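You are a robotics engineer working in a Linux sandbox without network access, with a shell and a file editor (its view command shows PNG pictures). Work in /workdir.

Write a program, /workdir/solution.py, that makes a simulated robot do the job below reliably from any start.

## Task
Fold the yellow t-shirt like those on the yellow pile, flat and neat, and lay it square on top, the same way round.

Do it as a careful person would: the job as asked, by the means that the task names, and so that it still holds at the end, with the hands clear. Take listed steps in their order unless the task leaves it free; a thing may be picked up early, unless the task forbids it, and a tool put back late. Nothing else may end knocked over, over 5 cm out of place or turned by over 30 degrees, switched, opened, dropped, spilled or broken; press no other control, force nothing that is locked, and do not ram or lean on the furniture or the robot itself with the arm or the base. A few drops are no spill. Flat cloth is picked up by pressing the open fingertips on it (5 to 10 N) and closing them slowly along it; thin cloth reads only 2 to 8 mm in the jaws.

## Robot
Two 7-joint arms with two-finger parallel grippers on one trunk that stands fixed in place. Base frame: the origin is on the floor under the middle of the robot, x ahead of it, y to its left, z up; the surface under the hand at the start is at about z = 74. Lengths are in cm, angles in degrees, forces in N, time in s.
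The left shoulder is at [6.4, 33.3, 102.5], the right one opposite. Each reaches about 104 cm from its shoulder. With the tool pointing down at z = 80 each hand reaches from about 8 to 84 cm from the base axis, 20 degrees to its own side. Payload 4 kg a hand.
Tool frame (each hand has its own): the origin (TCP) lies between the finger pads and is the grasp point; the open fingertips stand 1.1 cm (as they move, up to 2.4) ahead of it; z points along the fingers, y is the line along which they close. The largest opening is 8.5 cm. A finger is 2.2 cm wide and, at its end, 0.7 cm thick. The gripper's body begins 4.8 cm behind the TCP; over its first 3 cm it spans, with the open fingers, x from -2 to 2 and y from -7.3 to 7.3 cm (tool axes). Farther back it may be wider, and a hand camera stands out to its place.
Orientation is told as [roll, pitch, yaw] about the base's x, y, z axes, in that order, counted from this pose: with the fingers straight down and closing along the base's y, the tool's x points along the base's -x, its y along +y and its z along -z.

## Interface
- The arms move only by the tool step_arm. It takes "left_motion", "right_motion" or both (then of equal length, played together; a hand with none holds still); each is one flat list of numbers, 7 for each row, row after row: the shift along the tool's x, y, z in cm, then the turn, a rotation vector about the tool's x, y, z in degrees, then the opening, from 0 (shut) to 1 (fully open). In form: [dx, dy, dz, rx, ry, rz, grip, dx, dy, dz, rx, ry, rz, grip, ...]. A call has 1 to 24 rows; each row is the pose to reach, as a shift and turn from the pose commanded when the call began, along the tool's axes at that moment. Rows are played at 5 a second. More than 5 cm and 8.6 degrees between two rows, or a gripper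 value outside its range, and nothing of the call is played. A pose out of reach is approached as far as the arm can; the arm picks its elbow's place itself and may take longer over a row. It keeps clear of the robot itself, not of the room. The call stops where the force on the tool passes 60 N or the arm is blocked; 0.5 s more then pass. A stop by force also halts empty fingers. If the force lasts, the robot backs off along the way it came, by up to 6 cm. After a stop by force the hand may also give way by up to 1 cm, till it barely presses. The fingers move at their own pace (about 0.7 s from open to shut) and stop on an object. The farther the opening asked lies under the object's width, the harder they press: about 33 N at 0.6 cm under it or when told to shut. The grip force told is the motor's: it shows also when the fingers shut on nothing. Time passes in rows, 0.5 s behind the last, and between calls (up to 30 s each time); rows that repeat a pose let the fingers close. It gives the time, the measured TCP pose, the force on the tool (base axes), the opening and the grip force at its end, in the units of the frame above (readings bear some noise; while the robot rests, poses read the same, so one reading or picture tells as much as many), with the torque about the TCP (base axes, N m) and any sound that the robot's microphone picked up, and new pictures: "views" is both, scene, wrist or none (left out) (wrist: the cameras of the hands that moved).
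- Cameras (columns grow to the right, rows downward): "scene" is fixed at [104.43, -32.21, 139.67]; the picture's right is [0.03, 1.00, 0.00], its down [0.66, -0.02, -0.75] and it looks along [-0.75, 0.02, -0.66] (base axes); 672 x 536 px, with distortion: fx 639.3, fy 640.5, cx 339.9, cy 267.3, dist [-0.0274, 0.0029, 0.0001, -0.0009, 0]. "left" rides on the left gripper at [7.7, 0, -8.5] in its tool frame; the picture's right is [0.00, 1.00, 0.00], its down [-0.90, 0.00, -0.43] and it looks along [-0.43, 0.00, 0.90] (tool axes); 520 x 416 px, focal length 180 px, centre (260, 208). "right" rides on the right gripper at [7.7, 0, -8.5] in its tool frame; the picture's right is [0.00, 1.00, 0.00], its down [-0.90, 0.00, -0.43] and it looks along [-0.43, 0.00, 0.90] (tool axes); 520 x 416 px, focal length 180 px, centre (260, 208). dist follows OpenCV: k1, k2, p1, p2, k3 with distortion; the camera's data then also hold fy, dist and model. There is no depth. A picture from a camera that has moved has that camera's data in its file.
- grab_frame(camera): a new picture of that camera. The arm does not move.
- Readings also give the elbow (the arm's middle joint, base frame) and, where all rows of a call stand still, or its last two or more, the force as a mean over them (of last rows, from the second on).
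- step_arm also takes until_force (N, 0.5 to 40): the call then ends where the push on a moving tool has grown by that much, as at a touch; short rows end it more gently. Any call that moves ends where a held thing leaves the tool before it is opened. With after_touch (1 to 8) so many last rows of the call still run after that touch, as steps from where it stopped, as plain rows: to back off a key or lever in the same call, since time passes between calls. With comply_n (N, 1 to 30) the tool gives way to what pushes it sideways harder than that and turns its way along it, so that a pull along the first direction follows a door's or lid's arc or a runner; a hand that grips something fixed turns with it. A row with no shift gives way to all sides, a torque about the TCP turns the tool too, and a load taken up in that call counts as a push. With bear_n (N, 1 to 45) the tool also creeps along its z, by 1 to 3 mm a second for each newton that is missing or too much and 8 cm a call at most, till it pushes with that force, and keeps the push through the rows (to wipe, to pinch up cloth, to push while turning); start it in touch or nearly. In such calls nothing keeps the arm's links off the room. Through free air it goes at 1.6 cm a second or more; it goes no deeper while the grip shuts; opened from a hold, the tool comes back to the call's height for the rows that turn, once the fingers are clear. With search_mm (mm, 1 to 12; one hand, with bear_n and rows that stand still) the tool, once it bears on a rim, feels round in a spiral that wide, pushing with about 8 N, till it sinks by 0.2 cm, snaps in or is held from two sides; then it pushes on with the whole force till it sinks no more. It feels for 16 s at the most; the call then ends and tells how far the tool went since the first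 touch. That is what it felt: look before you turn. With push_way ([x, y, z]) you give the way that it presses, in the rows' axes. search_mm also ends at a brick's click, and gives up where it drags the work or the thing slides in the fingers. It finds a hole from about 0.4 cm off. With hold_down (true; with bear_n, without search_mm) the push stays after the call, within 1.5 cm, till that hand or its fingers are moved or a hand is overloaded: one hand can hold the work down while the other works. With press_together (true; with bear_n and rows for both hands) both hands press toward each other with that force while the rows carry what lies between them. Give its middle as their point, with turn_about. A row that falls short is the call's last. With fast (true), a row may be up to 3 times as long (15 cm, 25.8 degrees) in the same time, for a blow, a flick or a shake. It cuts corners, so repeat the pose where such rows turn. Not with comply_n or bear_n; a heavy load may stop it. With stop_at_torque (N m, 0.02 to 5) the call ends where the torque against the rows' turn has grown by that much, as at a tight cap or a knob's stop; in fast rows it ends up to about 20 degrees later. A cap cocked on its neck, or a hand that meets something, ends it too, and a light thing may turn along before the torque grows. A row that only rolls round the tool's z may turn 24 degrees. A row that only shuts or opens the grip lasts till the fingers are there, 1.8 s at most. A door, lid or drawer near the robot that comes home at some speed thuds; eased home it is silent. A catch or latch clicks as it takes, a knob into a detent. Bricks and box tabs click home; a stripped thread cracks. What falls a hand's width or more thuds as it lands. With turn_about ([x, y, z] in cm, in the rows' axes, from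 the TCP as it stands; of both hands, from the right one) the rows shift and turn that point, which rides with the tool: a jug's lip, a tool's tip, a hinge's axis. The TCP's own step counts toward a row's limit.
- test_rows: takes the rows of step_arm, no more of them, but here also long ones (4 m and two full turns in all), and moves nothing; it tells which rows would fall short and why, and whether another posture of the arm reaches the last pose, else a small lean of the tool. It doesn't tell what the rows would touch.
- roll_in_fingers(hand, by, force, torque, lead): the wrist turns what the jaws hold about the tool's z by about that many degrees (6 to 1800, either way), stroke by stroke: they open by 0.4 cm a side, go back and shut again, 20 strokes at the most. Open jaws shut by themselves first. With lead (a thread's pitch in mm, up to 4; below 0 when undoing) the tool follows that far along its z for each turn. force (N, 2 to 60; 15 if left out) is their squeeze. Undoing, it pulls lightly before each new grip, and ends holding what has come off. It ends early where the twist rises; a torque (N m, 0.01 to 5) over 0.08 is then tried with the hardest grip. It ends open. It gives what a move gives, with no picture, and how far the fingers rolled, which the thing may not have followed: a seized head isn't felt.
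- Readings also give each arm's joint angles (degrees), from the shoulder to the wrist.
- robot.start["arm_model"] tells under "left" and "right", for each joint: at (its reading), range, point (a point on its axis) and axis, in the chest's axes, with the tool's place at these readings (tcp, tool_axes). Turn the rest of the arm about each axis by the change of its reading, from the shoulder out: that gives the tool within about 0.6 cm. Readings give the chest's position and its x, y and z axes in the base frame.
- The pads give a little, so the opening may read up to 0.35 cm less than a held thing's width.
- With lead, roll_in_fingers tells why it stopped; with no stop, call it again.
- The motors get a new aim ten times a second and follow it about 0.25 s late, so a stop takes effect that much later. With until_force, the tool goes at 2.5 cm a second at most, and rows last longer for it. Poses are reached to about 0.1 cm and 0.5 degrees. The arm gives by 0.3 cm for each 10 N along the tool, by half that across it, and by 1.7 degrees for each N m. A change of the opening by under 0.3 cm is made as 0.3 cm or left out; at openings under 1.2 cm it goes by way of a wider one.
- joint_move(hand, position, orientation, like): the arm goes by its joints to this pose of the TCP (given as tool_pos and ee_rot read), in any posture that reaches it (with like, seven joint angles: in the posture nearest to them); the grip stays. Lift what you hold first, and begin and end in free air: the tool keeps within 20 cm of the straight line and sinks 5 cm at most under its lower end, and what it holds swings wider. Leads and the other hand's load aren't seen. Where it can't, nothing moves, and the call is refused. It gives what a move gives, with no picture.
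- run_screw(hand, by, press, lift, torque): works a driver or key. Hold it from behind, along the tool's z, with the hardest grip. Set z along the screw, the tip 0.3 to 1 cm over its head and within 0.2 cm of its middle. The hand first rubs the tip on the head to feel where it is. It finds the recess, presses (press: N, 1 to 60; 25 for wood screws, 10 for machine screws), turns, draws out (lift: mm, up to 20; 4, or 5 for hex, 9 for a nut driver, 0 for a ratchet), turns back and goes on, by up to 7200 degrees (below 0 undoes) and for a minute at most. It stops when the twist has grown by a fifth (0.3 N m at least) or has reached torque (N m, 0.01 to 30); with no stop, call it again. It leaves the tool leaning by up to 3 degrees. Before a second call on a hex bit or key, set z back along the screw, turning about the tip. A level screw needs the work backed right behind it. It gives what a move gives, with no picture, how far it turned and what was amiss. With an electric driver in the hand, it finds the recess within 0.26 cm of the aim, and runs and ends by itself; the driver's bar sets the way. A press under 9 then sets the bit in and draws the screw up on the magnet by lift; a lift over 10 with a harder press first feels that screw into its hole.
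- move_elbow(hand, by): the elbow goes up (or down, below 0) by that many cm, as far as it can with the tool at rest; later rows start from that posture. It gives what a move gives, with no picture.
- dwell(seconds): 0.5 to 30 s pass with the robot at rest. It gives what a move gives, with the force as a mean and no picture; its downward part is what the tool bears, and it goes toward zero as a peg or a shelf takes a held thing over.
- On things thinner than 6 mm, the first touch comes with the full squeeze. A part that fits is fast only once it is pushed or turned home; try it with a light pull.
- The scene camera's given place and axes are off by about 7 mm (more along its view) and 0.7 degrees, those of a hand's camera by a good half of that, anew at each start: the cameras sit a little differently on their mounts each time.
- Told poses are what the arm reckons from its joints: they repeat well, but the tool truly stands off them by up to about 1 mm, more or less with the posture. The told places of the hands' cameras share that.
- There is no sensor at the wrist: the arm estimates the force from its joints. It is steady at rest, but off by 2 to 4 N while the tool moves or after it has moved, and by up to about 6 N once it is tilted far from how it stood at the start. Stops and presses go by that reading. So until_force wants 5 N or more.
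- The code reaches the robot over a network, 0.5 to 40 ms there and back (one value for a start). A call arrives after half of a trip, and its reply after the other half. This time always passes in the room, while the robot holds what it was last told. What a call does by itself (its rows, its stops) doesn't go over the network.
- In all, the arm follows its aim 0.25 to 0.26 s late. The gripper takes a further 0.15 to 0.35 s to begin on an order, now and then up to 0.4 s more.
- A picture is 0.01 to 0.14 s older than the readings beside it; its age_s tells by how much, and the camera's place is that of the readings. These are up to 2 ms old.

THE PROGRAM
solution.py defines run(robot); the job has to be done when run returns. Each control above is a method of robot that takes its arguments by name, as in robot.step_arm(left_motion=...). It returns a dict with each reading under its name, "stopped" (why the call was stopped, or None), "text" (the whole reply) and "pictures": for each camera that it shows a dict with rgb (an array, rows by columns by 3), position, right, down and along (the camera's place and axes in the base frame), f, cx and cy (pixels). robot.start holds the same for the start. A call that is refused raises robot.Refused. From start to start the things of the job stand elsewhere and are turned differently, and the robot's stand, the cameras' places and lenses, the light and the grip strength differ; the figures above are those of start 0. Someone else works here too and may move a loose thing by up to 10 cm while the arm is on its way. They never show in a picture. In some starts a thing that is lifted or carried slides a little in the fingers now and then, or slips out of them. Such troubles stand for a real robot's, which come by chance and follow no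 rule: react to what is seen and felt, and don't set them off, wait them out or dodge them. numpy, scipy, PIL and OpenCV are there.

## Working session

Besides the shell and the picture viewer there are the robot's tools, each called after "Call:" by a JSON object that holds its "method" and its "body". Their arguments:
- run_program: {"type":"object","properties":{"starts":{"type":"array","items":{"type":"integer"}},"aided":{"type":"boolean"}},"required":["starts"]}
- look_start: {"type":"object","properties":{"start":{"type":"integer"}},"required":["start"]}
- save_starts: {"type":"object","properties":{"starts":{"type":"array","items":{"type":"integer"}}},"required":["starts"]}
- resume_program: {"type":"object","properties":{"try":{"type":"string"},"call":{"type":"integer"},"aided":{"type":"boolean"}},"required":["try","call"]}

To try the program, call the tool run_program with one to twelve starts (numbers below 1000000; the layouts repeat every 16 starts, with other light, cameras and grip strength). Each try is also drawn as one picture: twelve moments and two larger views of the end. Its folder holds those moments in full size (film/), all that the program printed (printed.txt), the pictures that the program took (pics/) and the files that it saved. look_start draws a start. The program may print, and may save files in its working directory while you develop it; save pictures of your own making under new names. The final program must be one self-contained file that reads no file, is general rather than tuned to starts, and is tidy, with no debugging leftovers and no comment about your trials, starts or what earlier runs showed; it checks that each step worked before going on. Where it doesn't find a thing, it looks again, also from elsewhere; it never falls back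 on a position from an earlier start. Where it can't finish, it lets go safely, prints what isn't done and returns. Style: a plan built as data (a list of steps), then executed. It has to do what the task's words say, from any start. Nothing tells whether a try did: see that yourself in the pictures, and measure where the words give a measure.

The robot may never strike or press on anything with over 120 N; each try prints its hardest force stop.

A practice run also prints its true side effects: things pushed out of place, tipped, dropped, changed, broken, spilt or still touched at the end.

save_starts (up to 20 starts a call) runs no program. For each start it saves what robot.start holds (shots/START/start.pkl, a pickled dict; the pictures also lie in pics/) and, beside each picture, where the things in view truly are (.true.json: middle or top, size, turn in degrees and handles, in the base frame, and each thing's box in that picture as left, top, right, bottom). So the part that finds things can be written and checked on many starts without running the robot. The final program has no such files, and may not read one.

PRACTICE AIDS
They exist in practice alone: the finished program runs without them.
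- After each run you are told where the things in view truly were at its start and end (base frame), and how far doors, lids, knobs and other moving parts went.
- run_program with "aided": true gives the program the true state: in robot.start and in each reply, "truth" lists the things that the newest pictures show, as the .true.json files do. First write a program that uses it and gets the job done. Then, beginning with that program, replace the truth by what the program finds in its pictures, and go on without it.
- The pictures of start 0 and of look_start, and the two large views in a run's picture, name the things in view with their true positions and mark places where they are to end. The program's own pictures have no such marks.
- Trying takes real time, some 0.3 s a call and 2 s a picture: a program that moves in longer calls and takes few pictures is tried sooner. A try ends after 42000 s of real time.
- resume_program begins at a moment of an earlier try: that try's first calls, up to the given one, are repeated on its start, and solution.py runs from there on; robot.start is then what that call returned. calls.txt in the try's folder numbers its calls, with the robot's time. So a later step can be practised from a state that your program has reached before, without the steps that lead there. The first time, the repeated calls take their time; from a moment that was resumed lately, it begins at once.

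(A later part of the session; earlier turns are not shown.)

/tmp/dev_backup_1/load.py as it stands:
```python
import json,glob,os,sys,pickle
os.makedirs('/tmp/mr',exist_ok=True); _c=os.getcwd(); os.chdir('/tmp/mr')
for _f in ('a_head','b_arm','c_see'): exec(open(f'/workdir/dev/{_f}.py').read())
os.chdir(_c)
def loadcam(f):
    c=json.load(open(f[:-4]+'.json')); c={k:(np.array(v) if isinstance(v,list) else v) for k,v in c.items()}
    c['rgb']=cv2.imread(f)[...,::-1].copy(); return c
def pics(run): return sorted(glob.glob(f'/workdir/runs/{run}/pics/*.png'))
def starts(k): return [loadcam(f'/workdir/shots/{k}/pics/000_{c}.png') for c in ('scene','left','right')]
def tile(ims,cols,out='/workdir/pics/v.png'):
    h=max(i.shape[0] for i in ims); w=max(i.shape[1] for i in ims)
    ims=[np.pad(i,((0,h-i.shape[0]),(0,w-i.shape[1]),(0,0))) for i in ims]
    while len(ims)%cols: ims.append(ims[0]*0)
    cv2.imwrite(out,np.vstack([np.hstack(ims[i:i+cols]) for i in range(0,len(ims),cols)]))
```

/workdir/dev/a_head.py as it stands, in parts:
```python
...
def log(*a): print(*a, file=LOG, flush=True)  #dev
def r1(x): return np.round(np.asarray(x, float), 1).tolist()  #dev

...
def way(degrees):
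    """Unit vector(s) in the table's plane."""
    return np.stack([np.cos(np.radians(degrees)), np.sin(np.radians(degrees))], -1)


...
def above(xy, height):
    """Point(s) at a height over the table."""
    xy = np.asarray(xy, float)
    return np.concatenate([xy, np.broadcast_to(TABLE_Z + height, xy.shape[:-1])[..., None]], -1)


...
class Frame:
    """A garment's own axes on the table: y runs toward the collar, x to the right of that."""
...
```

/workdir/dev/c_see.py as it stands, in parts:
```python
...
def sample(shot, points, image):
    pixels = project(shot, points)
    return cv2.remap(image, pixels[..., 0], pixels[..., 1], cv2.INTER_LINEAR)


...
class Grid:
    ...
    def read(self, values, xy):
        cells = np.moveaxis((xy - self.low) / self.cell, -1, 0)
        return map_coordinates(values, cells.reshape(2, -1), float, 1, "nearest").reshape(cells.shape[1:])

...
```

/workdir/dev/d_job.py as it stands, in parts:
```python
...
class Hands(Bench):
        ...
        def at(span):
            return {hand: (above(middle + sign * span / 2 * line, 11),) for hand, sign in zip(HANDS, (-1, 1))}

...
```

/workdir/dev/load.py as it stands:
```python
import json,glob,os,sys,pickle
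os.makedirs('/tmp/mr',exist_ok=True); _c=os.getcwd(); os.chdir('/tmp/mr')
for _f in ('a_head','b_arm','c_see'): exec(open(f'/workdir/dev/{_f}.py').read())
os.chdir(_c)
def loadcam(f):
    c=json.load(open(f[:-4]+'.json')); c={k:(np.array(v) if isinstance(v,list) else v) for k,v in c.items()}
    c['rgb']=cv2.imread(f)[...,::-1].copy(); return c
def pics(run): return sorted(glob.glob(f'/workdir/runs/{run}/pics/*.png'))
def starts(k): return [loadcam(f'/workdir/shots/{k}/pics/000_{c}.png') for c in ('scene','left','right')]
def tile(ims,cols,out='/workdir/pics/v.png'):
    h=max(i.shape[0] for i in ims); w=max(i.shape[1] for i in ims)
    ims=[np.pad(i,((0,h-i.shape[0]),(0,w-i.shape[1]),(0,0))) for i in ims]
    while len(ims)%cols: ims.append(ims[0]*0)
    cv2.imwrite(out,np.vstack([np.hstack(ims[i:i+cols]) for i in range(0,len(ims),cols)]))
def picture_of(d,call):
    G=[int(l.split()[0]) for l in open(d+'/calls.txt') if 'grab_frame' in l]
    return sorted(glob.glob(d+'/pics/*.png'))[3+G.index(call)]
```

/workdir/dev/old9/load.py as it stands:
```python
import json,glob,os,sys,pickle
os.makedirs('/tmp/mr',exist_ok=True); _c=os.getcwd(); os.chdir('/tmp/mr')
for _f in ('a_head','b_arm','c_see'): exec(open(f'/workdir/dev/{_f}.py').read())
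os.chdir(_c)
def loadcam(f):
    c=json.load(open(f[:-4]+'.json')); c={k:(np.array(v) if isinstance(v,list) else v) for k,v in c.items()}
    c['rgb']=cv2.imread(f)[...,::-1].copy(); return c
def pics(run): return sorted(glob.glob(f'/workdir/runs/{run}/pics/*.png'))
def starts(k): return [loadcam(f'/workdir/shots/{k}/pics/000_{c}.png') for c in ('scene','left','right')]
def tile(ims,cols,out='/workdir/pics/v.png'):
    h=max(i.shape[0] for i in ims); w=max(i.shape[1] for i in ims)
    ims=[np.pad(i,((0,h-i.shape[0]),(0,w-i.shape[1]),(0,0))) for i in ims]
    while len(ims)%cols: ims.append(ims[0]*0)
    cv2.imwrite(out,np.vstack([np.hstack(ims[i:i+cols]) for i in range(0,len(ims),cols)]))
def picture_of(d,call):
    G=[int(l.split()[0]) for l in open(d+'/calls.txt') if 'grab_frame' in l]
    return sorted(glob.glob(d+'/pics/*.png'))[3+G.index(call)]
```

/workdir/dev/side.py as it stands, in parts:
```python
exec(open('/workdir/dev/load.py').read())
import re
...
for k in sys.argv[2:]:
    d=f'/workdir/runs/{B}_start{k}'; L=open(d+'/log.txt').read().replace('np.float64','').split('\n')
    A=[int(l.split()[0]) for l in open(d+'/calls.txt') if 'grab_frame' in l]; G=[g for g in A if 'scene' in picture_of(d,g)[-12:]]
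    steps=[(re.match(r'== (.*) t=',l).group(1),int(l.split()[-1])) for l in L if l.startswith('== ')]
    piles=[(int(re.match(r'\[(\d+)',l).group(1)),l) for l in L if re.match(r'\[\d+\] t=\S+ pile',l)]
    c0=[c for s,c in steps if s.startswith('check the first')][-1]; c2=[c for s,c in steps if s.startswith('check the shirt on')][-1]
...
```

View /workdir/pics/v.png

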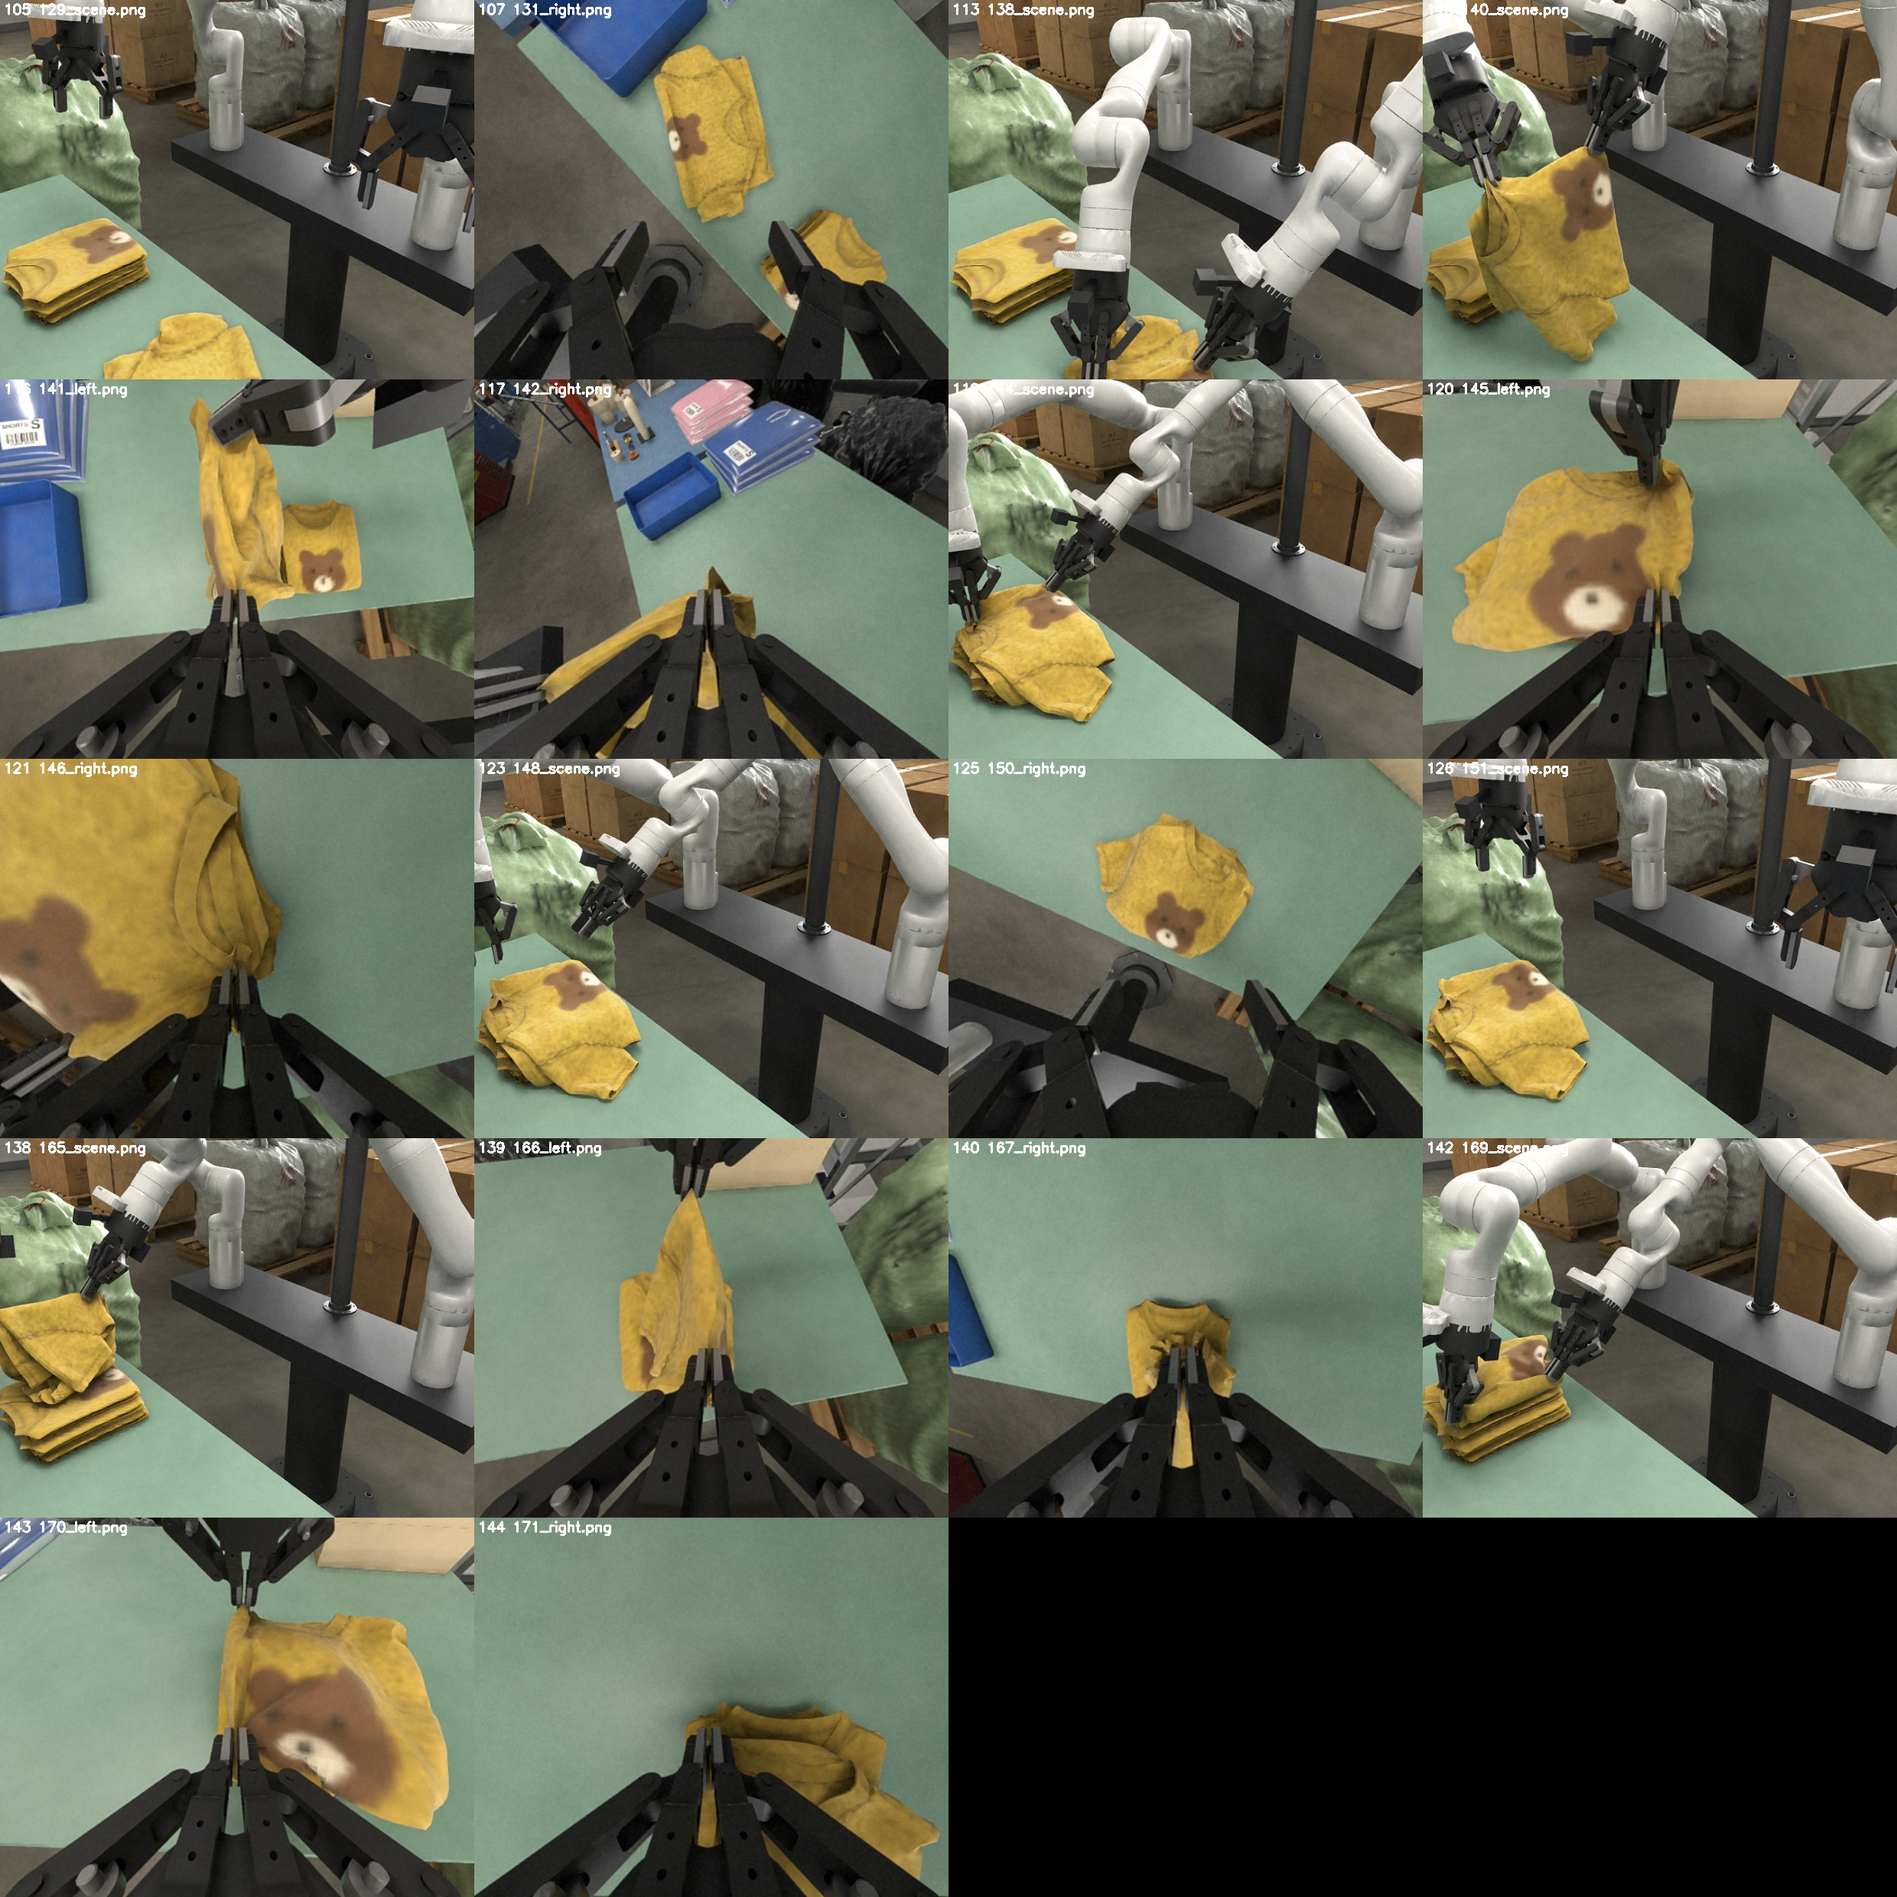

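```bash
cd /workdir; python3 dev/ann2.py 014 tail,corner,flat,halved 6 1 63 62 53
```

```text
31
```

View /workdir/pics/v.png

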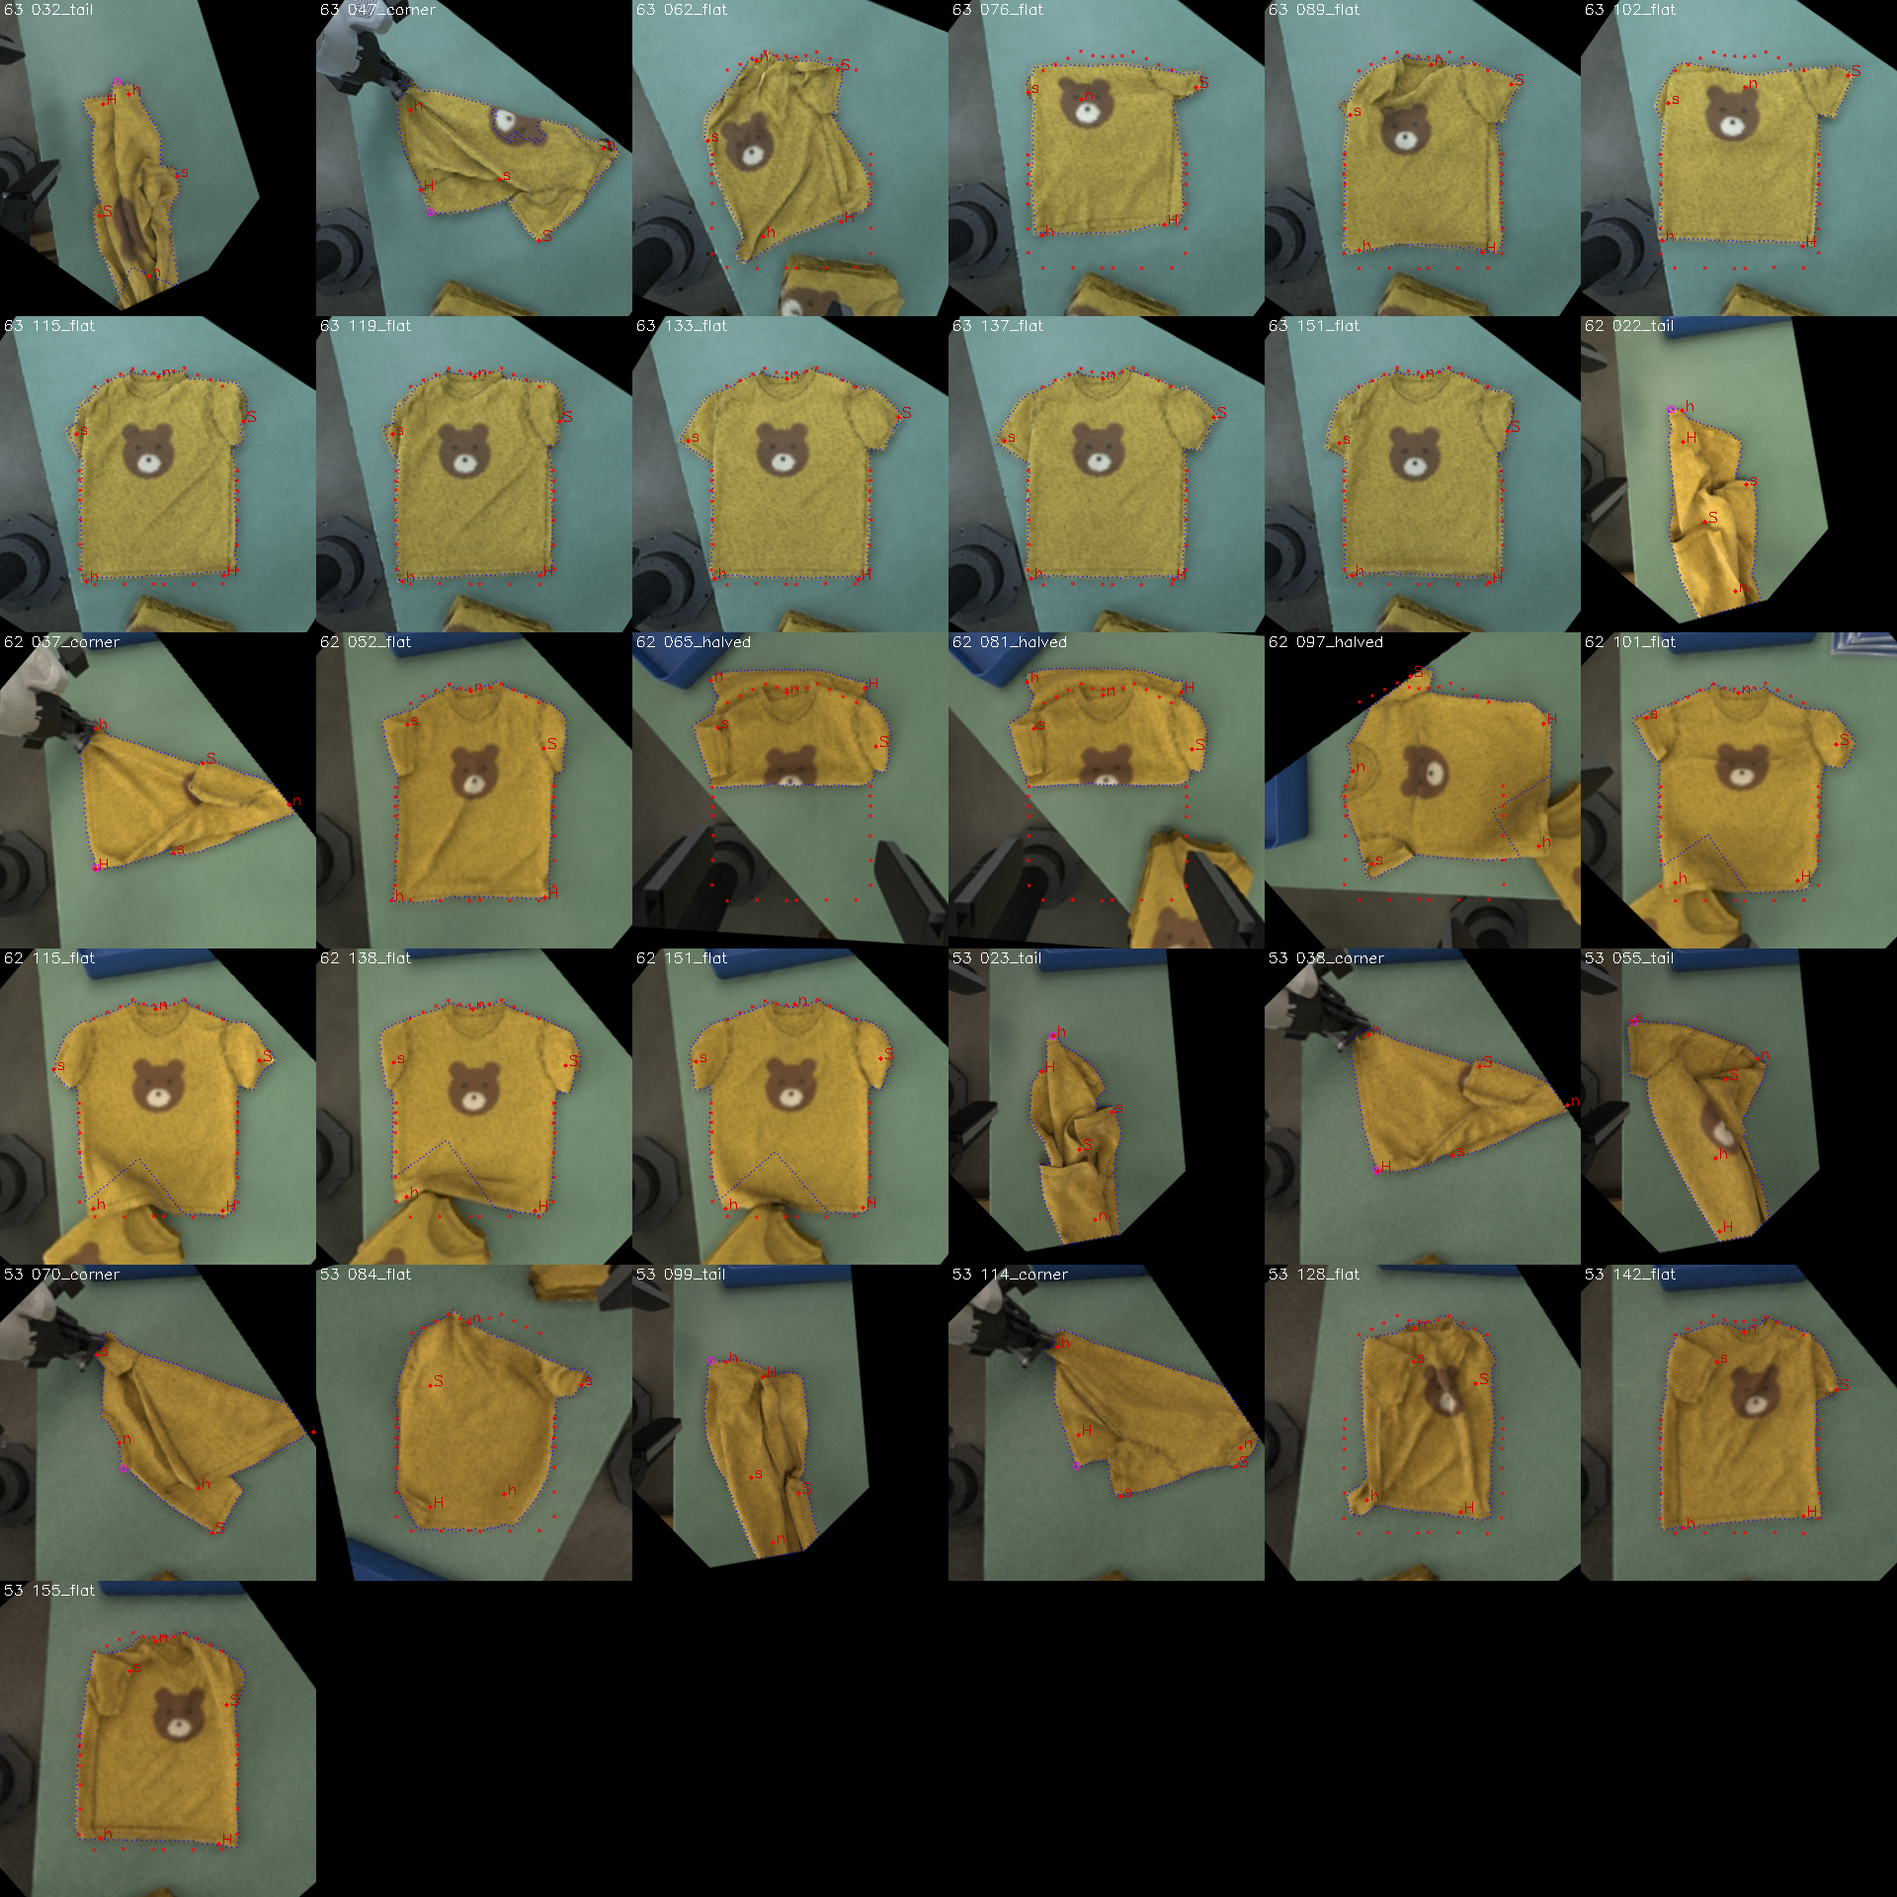

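```bash
cd /workdir; grep -h "truth own" runs/014_start54/log.txt | tail -2; ls runs/014_start54 runs/014_start54/film; tail -5 runs/014_start54/calls.txt; cat runs/014_start54/pics/196_right.json | head -c 600; nproc
```

```text
   truth own [[-14.8, 45.3, 0.2], [12.2, 43.2, 0.2], [17.9, 32.4, 0.1], [-17.4, 37.6, 2.2]] neck [[0.6, 43.8, 0.7]] corners [[16.2, 24.1, 1.0], [13.3, 45.1, 1.1], [-15.2, 45.4, 1.3], [-16.1, 23.8, 1.3]] {'centre': [76.0, -19.5, 74.7], 'top_z': 76.8, 'lies_open': 0.52}
   truth own [[-14.8, 45.1, 0.2], [12.3, 42.9, 0.2], [17.9, 32.1, 0.1], [-17.3, 37.5, 2.2]] neck [[0.7, 43.6, 0.7]] corners [[16.2, 23.8, 1.0], [13.3, 44.8, 1.1], [-15.2, 45.2, 1.3], [-16.1, 23.7, 1.3]] {'centre': [76.0, -19.5, 74.7], 'top_z': 76.8, 'lies_open': 0.52}
runs/014_start54:
calls.txt
film
film.png
log.txt
map.png
pics
printed.txt
solution.py
state118.z
state68.z
state95.z
v011_pile.png
v013_tip.png
v023_tail.png
v038_corner.png
v053_flat.png
v067_flat.png
v080_halved.png
v083_pile.png
v094_pile.png
v097_halved.png
v138_pile.png
v157_pile.png
v169_pile.png

runs/014_start54/film:
00_0s.png
01_24s.png
02_59s.png
03_79s.png
04_103s.png
05_149s.png
06_176s.png
07_224s.png
08_238s.png
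09_259s.png
10_312s.png
11_321s.png
166 312.6 s step_arm
167 315.7 s step_arm
168 320.6 s joint_move
169 320.6 s grab_frame
170 320.7 s grab_frame
{"position": [49.98, -58.27, 114.07], "right": [-0.5006, -0.8656, 0.0014], "down": [-0.8348, 0.4832, 0.2639], "along": [-0.2291, 0.1309, -0.9646], "f": 180.5, "cx": 260.0, "cy": 208.0, "age_s": 0.027}2
```

```bash
cd /workdir; cat > /tmp/col.py <<'E'
exec(open('/workdir/dev/load.py').read())
import re
# colour statistics of cloth, print and table in the pile pictures of all runs
ims=[]
for d in sorted(glob.glob('/workdir/runs/014_start*')+glob.glob('/workdir/runs/012_start*')+glob.glob('/workdir/runs/009_start*')):
    L=open(d+'/log.txt').read().replace('np.float64','').split('\n')
    pl=[l for l in L if re.match(r'\[\d+\] t=\S+ pile',l)]
    if not pl: continue
    m=re.match(r'\[(\d+)\] t=\S+ pile (\[.*?\]) (\S+)',pl[0]); fr=Frame(np.array(eval(m[2])),way(float(m[3])))
    try: shot=loadcam(picture_of(d,int(m[1])))
    except Exception as e: print(d,e); continue
    X,Y=np.meshgrid(np.arange(-15,15,.25),np.arange(15,-15,-.25)); im=sample(shot,above(fr.at(X,Y),6.2),shot['rgb']).astype(float)
    c=np.median(im[(abs(X)<6)&(Y>0)&(Y<4)],0); p=np.median(im[(abs(X)<3)&(Y>-5.5)&(Y<-4)],0); t=np.median(im[abs(X)>13],0)
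    f=lambda q:f'{r1(q)} red {(q[0]-q[1])/(abs(q[0]-q[2])+1):.2f} depth {(q[0]-q[2])/(q[0]+1):.2f}'
    print(d[-11:],'cloth',f(c),'| print',f(p),'| log ratio',np.round(np.log(p/c),2),'table',r1(t))
E
python3 /tmp/col.py
```

```text
009_start16 cloth [129.0, 104.0, 41.0] red 0.28 depth 0.68 | print [81.0, 59.0, 36.0] red 0.48 depth 0.55 | log ratio [-0.47 -0.57 -0.13] table [90.0, 112.0, 92.0]
009_start17 cloth [171.0, 140.0, 59.0] red 0.27 depth 0.65 | print [104.0, 75.0, 51.0] red 0.54 depth 0.50 | log ratio [-0.5  -0.62 -0.15] table [109.0, 132.0, 113.0]
009_start18 cloth [185.0, 153.0, 62.0] red 0.26 depth 0.66 | print [116.0, 84.0, 54.0] red 0.51 depth 0.53 | log ratio [-0.47 -0.6  -0.14] table [113.0, 139.0, 114.0]
009_start19 cloth [139.0, 109.0, 44.0] red 0.31 depth 0.68 | print [83.0, 59.0, 37.0] red 0.51 depth 0.55 | log ratio [-0.52 -0.61 -0.17] table [94.0, 111.0, 92.0]
009_start21 cloth [148.0, 123.0, 52.0] red 0.26 depth 0.64 | print [90.0, 67.0, 46.0] red 0.51 depth 0.48 | log ratio [-0.5  -0.61 -0.12] table [98.0, 121.0, 106.0]
009_start22 cloth [190.0, 157.0, 66.0] red 0.26 depth 0.65 | print [114.0, 84.0, 55.0] red 0.50 depth 0.51 | log ratio [-0.51 -0.63 -0.18] table [125.0, 149.0, 122.0]
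009_start24 cloth [237.0, 198.0, 94.0] red 0.27 depth 0.60 | print [144.0, 107.0, 78.0] red 0.55 depth 0.46 | log ratio [-0.5  -0.62 -0.19] table [157.0, 190.0, 177.0]
009_start25 cloth [160.0, 130.0, 55.0] red 0.28 depth 0.65 | print [91.0, 65.0, 44.0] red 0.54 depth 0.51 | log ratio [-0.56 -0.69 -0.22] table [115.5, 138.0, 121.0]
009_start26 cloth [146.0, 123.0, 53.0] red 0.24 depth 0.63 | print [85.0, 64.0, 44.0] red 0.50 depth 0.48 | log ratio [-0.54 -0.65 -0.19] table [100.0, 126.0, 112.0]
009_start29 cloth [168.0, 135.0, 53.0] red 0.28 depth 0.68 | print [101.0, 72.0, 45.0] red 0.51 depth 0.55 | log ratio [-0.51 -0.63 -0.16] table [108.0, 129.0, 104.0]
009_start30 cloth [165.0, 135.0, 57.0] red 0.28 depth 0.65 | print [94.0, 68.0, 46.0] red 0.53 depth 0.51 | log ratio [-0.56 -0.69 -0.21] table [112.0, 134.0, 118.0]
009_start31 cloth [155.0, 117.0, 45.0] red 0.34 depth 0.71 | print [104.0, 70.0, 43.0] red 0.55 depth 0.58 | log ratio [-0.4  -0.51 -0.05] table [103.0, 116.0, 93.0]
012_start34 cloth [142.0, 113.0, 44.0] red 0.29 depth 0.69 | print [86.0, 60.0, 37.0] red 0.52 depth 0.56 | log ratio [-0.5  -0.63 -0.17] table [92.0, 109.0, 88.0]
012_start35 cloth [186.0, 149.0, 63.0] red 0.30 depth 0.66 | print [113.0, 80.0, 54.0] red 0.55 depth 0.52 | log ratio [-0.5  -0.62 -0.15] table [115.0, 134.0, 116.0]
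012_start36 cloth [185.0, 153.0, 64.0] red 0.26 depth 0.65 | print [113.0, 82.0, 54.0] red 0.52 depth 0.52 | log ratio [-0.49 -0.62 -0.17] table [122.0, 146.0, 123.5]
012_start37 cloth [155.0, 121.0, 46.0] red 0.31 depth 0.70 | print [94.0, 65.0, 40.0] red 0.53 depth 0.57 | log ratio [-0.5  -0.62 -0.14] table [95.0, 108.0, 85.0]
012_start39 cloth [170.0, 141.0, 60.0] red 0.26 depth 0.64 | print [99.0, 73.0, 49.0] red 0.51 depth 0.50 | log ratio [-0.54 -0.66 -0.2 ] table [111.5, 139.0, 119.0]
012_start40 cloth [188.0, 156.0, 66.0] red 0.26 depth 0.65 | print [121.0, 89.0, 59.0] red 0.51 depth 0.51 | log ratio [-0.44 -0.56 -0.11] table [120.0, 146.0, 126.0]
012_start41 cloth [149.0, 123.0, 53.0] red 0.27 depth 0.64 | print [86.0, 64.0, 44.0] red 0.51 depth 0.48 | log ratio [-0.55 -0.65 -0.19] table [104.0, 131.0, 115.0]
012_start42 cloth [184.0, 154.0, 65.0] red 0.25 depth 0.64 | print [114.0, 85.0, 56.0] red 0.49 depth 0.50 | log ratio [-0.48 -0.59 -0.15] table [116.0, 143.0, 122.0]
012_start43 cloth [176.0, 138.0, 53.0] red 0.31 depth 0.69 | print [107.0, 74.0, 46.0] red 0.53 depth 0.56 | log ratio [-0.5  -0.62 -0.14] table [108.0, 125.0, 100.0]
012_start44 cloth [198.0, 159.0, 62.0] red 0.28 depth 0.68 | print [117.0, 83.0, 52.0] red 0.52 depth 0.55 | log ratio [-0.53 -0.65 -0.18] table [132.0, 156.0, 126.0]
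012_start46 cloth [167.0, 140.0, 62.0] red 0.25 depth 0.62 | print [97.0, 73.0, 52.0] red 0.52 depth 0.46 | log ratio [-0.54 -0.65 -0.18] table [105.0, 131.0, 119.0]
012_start47 cloth [147.0, 133.0, 54.0] red 0.15 depth 0.63 | print [100.0, 79.0, 52.0] red 0.43 depth 0.48 | log ratio [-0.39 -0.52 -0.04] table [97.0, 129.0, 110.0]
014_start48 cloth [164.0, 139.0, 64.0] red 0.25 depth 0.61 | print [102.0, 76.0, 55.0] red 0.54 depth 0.46 | log ratio [-0.47 -0.6  -0.15] table [107.0, 133.0, 123.0]
014_start49 cloth [160.0, 133.0, 55.0] red 0.25 depth 0.65 | print [95.0, 70.0, 46.0] red 0.50 depth 0.51 | log ratio [-0.52 -0.64 -0.18] table [104.5, 131.0, 110.0]
014_start50 cloth [203.0, 175.0, 79.0] red 0.22 depth 0.61 | print [131.0, 100.0, 69.0] red 0.49 depth 0.47 | log ratio [-0.44 -0.56 -0.14] table [131.0, 163.0, 146.0]
014_start51 cloth [158.0, 130.0, 55.0] red 0.27 depth 0.65 | print [96.0, 71.0, 47.0] red 0.50 depth 0.51 | log ratio [-0.5  -0.6  -0.16] table [101.0, 125.0, 107.0]
014_start53 cloth [147.0, 116.0, 46.0] red 0.30 depth 0.68 | print [90.0, 63.0, 41.0] red 0.54 depth 0.54 | log ratio [-0.49 -0.61 -0.12] table [97.0, 113.0, 92.0]
014_start54 cloth [165.0, 132.0, 56.0] red 0.30 depth 0.66 | print [100.0, 73.0, 49.0] red 0.52 depth 0.50 | log ratio [-0.5  -0.59 -0.13] table [106.0, 127.0, 108.0]
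014_start56 cloth [183.0, 149.0, 63.0] red 0.28 depth 0.65 | print [114.0, 82.0, 53.0] red 0.52 depth 0.53 | log ratio [-0.47 -0.6  -0.17] table [129.0, 153.0, 132.0]
014_start57 cloth [200.0, 161.0, 65.0] red 0.29 depth 0.67 | print [122.0, 86.0, 54.0] red 0.52 depth 0.55 | log ratio [-0.49 -0.63 -0.19] table [133.0, 154.0, 126.0]
014_start58 cloth [198.0, 158.0, 67.0] red 0.30 depth 0.66 | print [121.0, 85.0, 57.0] red 0.55 depth 0.52 | log ratio [-0.49 -0.62 -0.16] table [123.0, 141.0, 120.0]
014_start61 cloth [182.0, 149.0, 67.0] red 0.28 depth 0.63 | print [108.0, 79.0, 55.0] red 0.54 depth 0.49 | log ratio [-0.52 -0.63 -0.2 ] table [122.0, 147.0, 133.0]
014_start62 cloth [167.0, 135.0, 53.0] red 0.28 depth 0.68 | print [105.0, 76.0, 48.0] red 0.50 depth 0.54 | log ratio [-0.46 -0.57 -0.1 ] table [109.0, 130.0, 105.0]
014_start63 cloth [147.0, 135.0, 66.0] red 0.15 depth 0.55 | print [93.0, 77.0, 59.0] red 0.46 depth 0.36 | log ratio [-0.46 -0.56 -0.11] table [89.0, 123.0, 120.0]
```

Call:
{"method": "save_starts", "body": {"starts": [100,101,102,103,104,105,106,107,108,109,110,111,112,113,114,115,116,117,118,119]}}

```text
shots/100: start.pkl, pics/000_scene.true.json, pics/000_right.true.json, pics/000_left.true.json
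shots/101: start.pkl, pics/000_scene.true.json, pics/000_right.true.json, pics/000_left.true.json
shots/102: start.pkl, pics/000_scene.true.json, pics/000_right.true.json, pics/000_left.true.json
shots/103: start.pkl, pics/000_scene.true.json, pics/000_right.true.json, pics/000_left.true.json
shots/104: start.pkl, pics/000_scene.true.json, pics/000_right.true.json, pics/000_left.true.json
shots/105: start.pkl, pics/000_scene.true.json, pics/000_right.true.json, pics/000_left.true.json
shots/106: start.pkl, pics/000_scene.true.json, pics/000_right.true.json, pics/000_left.true.json
shots/107: start.pkl, pics/000_scene.true.json, pics/000_right.true.json, pics/000_left.true.json
shots/108: start.pkl, pics/000_scene.true.json, pics/000_right.true.json, pics/000_left.true.json
shots/109: start.pkl, pics/000_scene.true.json, pics/000_right.true.json, pics/000_left.true.json
shots/110: start.pkl, pics/000_scene.true.json, pics/000_right.true.json, pics/000_left.true.json
shots/111: start.pkl, pics/000_scene.true.json, pics/000_right.true.json, pics/000_left.true.json
shots/112: start.pkl, pics/000_scene.true.json, pics/000_right.true.json, pics/000_left.true.json
shots/113: start.pkl, pics/000_scene.true.json, pics/000_right.true.json, pics/000_left.true.json
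shots/114: start.pkl, pics/000_scene.true.json, pics/000_right.true.json, pics/000_left.true.json
shots/115: start.pkl, pics/000_scene.true.json, pics/000_right.true.json, pics/000_left.true.json
shots/116: start.pkl, pics/000_scene.true.json, pics/000_right.true.json, pics/000_left.true.json
shots/117: start.pkl, pics/000_scene.true.json, pics/000_right.true.json, pics/000_left.true.json
shots/118: start.pkl, pics/000_scene.true.json, pics/000_right.true.json, pics/000_left.true.json
shots/119: start.pkl, pics/000_scene.true.json, pics/000_right.true.json, pics/000_left.true.json
```

Call:
{"method": "save_starts", "body": {"starts": [120,121,122,123,124,125,126,127,128,129,130,131,132,133,134,135,136,137,138,139]}}

```text
shots/120: start.pkl, pics/000_scene.true.json, pics/000_right.true.json, pics/000_left.true.json
shots/121: start.pkl, pics/000_scene.true.json, pics/000_right.true.json, pics/000_left.true.json
shots/122: start.pkl, pics/000_scene.true.json, pics/000_right.true.json, pics/000_left.true.json
shots/123: start.pkl, pics/000_scene.true.json, pics/000_right.true.json, pics/000_left.true.json
shots/124: start.pkl, pics/000_scene.true.json, pics/000_right.true.json, pics/000_left.true.json
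shots/125: start.pkl, pics/000_scene.true.json, pics/000_right.true.json, pics/000_left.true.json
shots/126: start.pkl, pics/000_scene.true.json, pics/000_right.true.json, pics/000_left.true.json
shots/127: start.pkl, pics/000_scene.true.json, pics/000_right.true.json, pics/000_left.true.json
shots/128: start.pkl, pics/000_scene.true.json, pics/000_right.true.json, pics/000_left.true.json
shots/129: start.pkl, pics/000_scene.true.json, pics/000_right.true.json, pics/000_left.true.json
shots/130: start.pkl, pics/000_scene.true.json, pics/000_right.true.json, pics/000_left.true.json
shots/131: start.pkl, pics/000_scene.true.json, pics/000_right.true.json, pics/000_left.true.json
shots/132: start.pkl, pics/000_scene.true.json, pics/000_right.true.json, pics/000_left.true.json
shots/133: start.pkl, pics/000_scene.true.json, pics/000_right.true.json, pics/000_left.true.json
shots/134: start.pkl, pics/000_scene.true.json, pics/000_right.true.json, pics/000_left.true.json
shots/135: start.pkl, pics/000_scene.true.json, pics/000_right.true.json, pics/000_left.true.json
shots/136: start.pkl, pics/000_scene.true.json, pics/000_right.true.json, pics/000_left.true.json
shots/137: start.pkl, pics/000_scene.true.json, pics/000_right.true.json, pics/000_left.true.json
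shots/138: start.pkl, pics/000_scene.true.json, pics/000_right.true.json, pics/000_left.true.json
shots/139: start.pkl, pics/000_scene.true.json, pics/000_right.true.json, pics/000_left.true.json
```

```bash
cd /workdir; ls shots | wc -l
```

```text
68
```

```bash
cd /workdir; cat > /tmp/wb.py <<'E'
exec(open('/workdir/dev/load.py').read())
TINTS = np.array([(-0.19, -0.16), (0.21, -0.87)])
def cast_of(shot):
    rgb = cv2.GaussianBlur(shot["rgb"].astype(np.float32), (0, 0), 0.7) + 1
    tints = np.log(rgb[..., ::2] / rgb[..., 1:2])[(rgb[..., 1] > 50) & (rgb.max(-1) < 250)]
    casts = np.linspace(-0.3, 0.3, 61)
    C=[cv2.GaussianBlur(np.histogram2d(*(tints - tint).T, 61, [(-0.305, 0.305)] * 2)[0], (0, 0), 2) for tint in TINTS]
    prior=np.exp(-(casts ** 2 + casts[:, None] ** 2) / 0.1)
    out=[]
    for sc in (sum(c**.5 for c in C)*prior, C[0]**.5*prior, C[1]**.5*prior):
        out.append(casts[list(np.unravel_index(sc.argmax(), sc.shape))])
    return out,[round(c.max()*25) for c in C]
R=[]
for d in sorted(glob.glob('/workdir/shots/*')):
    k=os.path.basename(d); row=[]
    for cam in ('left','right'):
        o,n=cast_of(loadcam(f'{d}/pics/000_{cam}.png')); R.append(o[0]); row.append(f'{cam[0]} {np.round(o[0],2)} t{np.round(o[1],2)} c{np.round(o[2],2)} {n}')
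    if int(k)>=100 and int(k)<120 or np.abs(R[-2:]).max()>0.13: print(k,*row)
R=np.array(R); print(R.mean(0),R.std(0),R.min(0),R.max(0))
for d in sorted(glob.glob('/workdir/runs/014_start*')):
    for cam in ('left','right'):
        A=np.array([cast_of(loadcam(f))[0][0] for f in sorted(glob.glob(d+f'/pics/*{cam}.png'))[:14]]); print(d[-2:],cam,np.median(A,0).round(2),A.min(0).round(2),A.max(0).round(2),len(A))
E
python3 /tmp/wb.py
```

```text
100 l [ 0.01 -0.02] t[ 0.01 -0.02] c[-0.03  0.07] [51803, 606] r [-0.04 -0.01] t[-0.03 -0.01] c[-0.05  0.06] [32364, 2664]
101 l [-0.02  0.03] t[-0.02  0.03] c[-0.03  0.09] [47900, 1323] r [-0.02  0.02] t[-0.02  0.02] c[-0.02  0.05] [46731, 4663]
102 l [ 0.04 -0.04] t[ 0.04 -0.04] c[0.01 0.04] [40286, 924] r [ 0.03 -0.03] t[ 0.03 -0.03] c[ 0.03 -0.02] [39694, 2351]
103 l [0.03 0.01] t[0.03 0.01] c[0.01 0.11] [51512, 1165] r [0.03 0.01] t[0.03 0.01] c[0.02 0.04] [35252, 2649]
104 l [0.04 0.04] t[0.04 0.04] c[0.01 0.1 ] [36290, 1246] r [0.06 0.01] t[0.06 0.01] c[0.02 0.07] [38853, 524]
105 l [0.2  0.05] t[0.2  0.05] c[-0.05  0.1 ] [50269, 452] r [-0.01  0.01] t[-0.01  0.01] c[-0.02  0.07] [48611, 2832]
106 l [-0.01  0.06] t[-0.01  0.06] c[-0.03  0.13] [38660, 1555] r [-0.04  0.08] t[-0.04  0.08] c[-0.07  0.16] [28193, 2181]
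107 l [-0.03  0.05] t[-0.03  0.05] c[-0.04  0.13] [53385, 2178] r [0.02 0.02] t[0.02 0.02] c[0.02 0.05] [34058, 2362]
108 l [0.01 0.03] t[0.22 0.03] c[-0.03  0.1 ] [55496, 967] r [0.   0.02] t[0.   0.02] c[0.   0.06] [40997, 3084]
109 l [-0.04  0.  ] t[-0.04  0.  ] c[-0.04  0.08] [41463, 909] r [-0.03 -0.01] t[-0.03 -0.01] c[-0.03  0.03] [36850, 2382]
110 l [0.03 0.  ] t[0.03 0.  ] c[0.   0.07] [49118, 807] r [0.01 0.03] t[0.   0.03] c[0.01 0.05] [42804, 7492]
111 l [0.05 0.  ] t[0.05 0.  ] c[0.03 0.04] [66450, 897] r [-0.01  0.01] t[-0.01  0.01] c[-0.02  0.07] [40834, 943]
112 l [-0.01  0.  ] t[-0.01  0.  ] c[-0.01  0.06] [49489, 2242] r [0.02 0.01] t[0.01 0.01] c[0.03 0.03] [45443, 4105]
113 l [0.01 0.  ] t[0.01 0.  ] c[0.   0.05] [47052, 1359] r [-0.05  0.04] t[-0.05  0.03] c[-0.06  0.1 ] [51488, 3309]
114 l [-0.02  0.02] t[-0.02  0.02] c[-0.05  0.07] [53422, 1745] r [-0.01  0.  ] t[0. 0.] c[-0.01  0.02] [40784, 3729]
115 l [ 0.06 -0.01] t[ 0.06 -0.01] c[0.04 0.05] [69705, 831] r [ 0.09 -0.05] t[ 0.1  -0.05] c[0.08 0.  ] [47889, 3023]
116 l [ 0.03 -0.02] t[ 0.03 -0.03] c[0.02 0.02] [54684, 1473] r [0.01 0.  ] t[ 0.01 -0.01] c[0.   0.04] [35807, 2919]
117 l [0.05 0.01] t[0.05 0.01] c[0.03 0.08] [72768, 1247] r [ 0.01 -0.01] t[ 0.01 -0.02] c[0.02 0.02] [40051, 2792]
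118 l [ 0.03 -0.02] t[ 0.03 -0.02] c[-0.03  0.12] [47258, 1079] r [0.   0.01] t[0.01 0.01] c[-0.02  0.03] [42695, 4132]
119 l [ 0.06 -0.02] t[ 0.06 -0.02] c[0.03 0.06] [52637, 746] r [0.02 0.01] t[0.02 0.01] c[0.02 0.05] [39741, 3437]
12 l [0.23 0.03] t[0.23 0.03] c[-0.01  0.11] [51952, 591] r [-0.01  0.02] t[-0.01  0.02] c[-0.01  0.07] [47557, 2088]
127 l [ 0.15 -0.11] t[ 0.15 -0.11] c[ 0.13 -0.04] [17809, 1269] r [ 0.   -0.04] t[ 0.   -0.04] c[0.01 0.  ] [46071, 1109]
132 l [0.19 0.1 ] t[0.19 0.1 ] c[-0.05  0.17] [52526, 501] r [-0.05  0.1 ] t[-0.05  0.1 ] c[-0.05  0.17] [34321, 2952]
133 l [0.18 0.12] t[0.18 0.12] c[-0.05  0.18] [51953, 875] r [-0.01  0.07] t[-0.01  0.06] c[0.   0.09] [38677, 3609]
14 l [0.22 0.03] t[0.22 0.03] c[-0.01  0.07] [49361, 196] r [0.01 0.06] t[0.02 0.06] c[-0.01  0.13] [41510, 5906]
15 l [0.18 0.06] t[0.18 0.06] c[-0.06  0.1 ] [56007, 860] r [0.01 0.01] t[0.01 0.01] c[0.   0.05] [37361, 1284]
50 l [0.19 0.05] t[0.19 0.05] c[-0.04  0.11] [48657, 245] r [-0.04  0.05] t[-0.04  0.05] c[-0.06  0.1 ] [38602, 2809]
63 l [0.17 0.09] t[0.17 0.09] c[-0.07  0.16] [52458, 1215] r [-0.13  0.13] t[0.11 0.14] c[-0.13  0.21] [40126, 1431]
[0.02022059 0.01522059] [0.05657461 0.03920097] [-0.13 -0.11] [0.23 0.13]
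48 left [-0.02  0.03] [-0.03  0.02] [0.   0.03] 7
48 right [-0.03  0.09] [-0.04  0.08] [-0.03  0.09] 14
49 left [0.   0.01] [-0.01  0.  ] [0.01 0.01] 7
49 right [-0.02  0.  ] [-0.03 -0.01] [-0.02  0.  ] 14
50 left [-0.01  0.06] [-0.02  0.05] [0.19 0.06] 7
50 right [-0.04  0.05] [-0.04  0.05] [-0.03  0.05] 14
51 left [-0.01  0.01] [-0.02  0.  ] [0.   0.02] 7
51 right [-0.02  0.01] [-0.02  0.01] [-0.01  0.02] 14
53 left [ 0.03 -0.02] [ 0.02 -0.03] [ 0.03 -0.02] 5
53 right [ 0.03 -0.02] [ 0.03 -0.03] [ 0.03 -0.02] 12
54 left [-0.05  0.04] [-0.06  0.03] [-0.04  0.05] 7
54 right [0.01 0.01] [0.   0.01] [0.01 0.02] 14
56 left [0.02 0.  ] [ 0.01 -0.01] [0.03 0.  ] 7
56 right [0.01 0.01] [0. 0.] [0.01 0.02] 14
57 left [ 0.06 -0.05] [ 0.06 -0.05] [ 0.08 -0.04] 7
57 right [ 0.03 -0.02] [ 0.03 -0.03] [ 0.04 -0.02] 14
58 left [0.02 0.01] [0.02 0.01] [0.03 0.02] 7
58 right [0.03 0.01] [0.02 0.  ] [0.04 0.01] 14
61 left [0.07 0.01] [0.05 0.  ] [0.08 0.02] 7
61 right [0.   0.06] [-0.01  0.06] [0.01 0.07] 14
62 left [ 0.01 -0.05] [ 0.01 -0.06] [ 0.02 -0.05] 3
62 right [ 0.   -0.04] [-0.01 -0.05] [ 0.01 -0.04] 14
63 left [-0.07  0.08] [-0.07  0.08] [0.17 0.09] 3
63 right [-0.12  0.13] [-0.13  0.13] [-0.11  0.13] 14
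```

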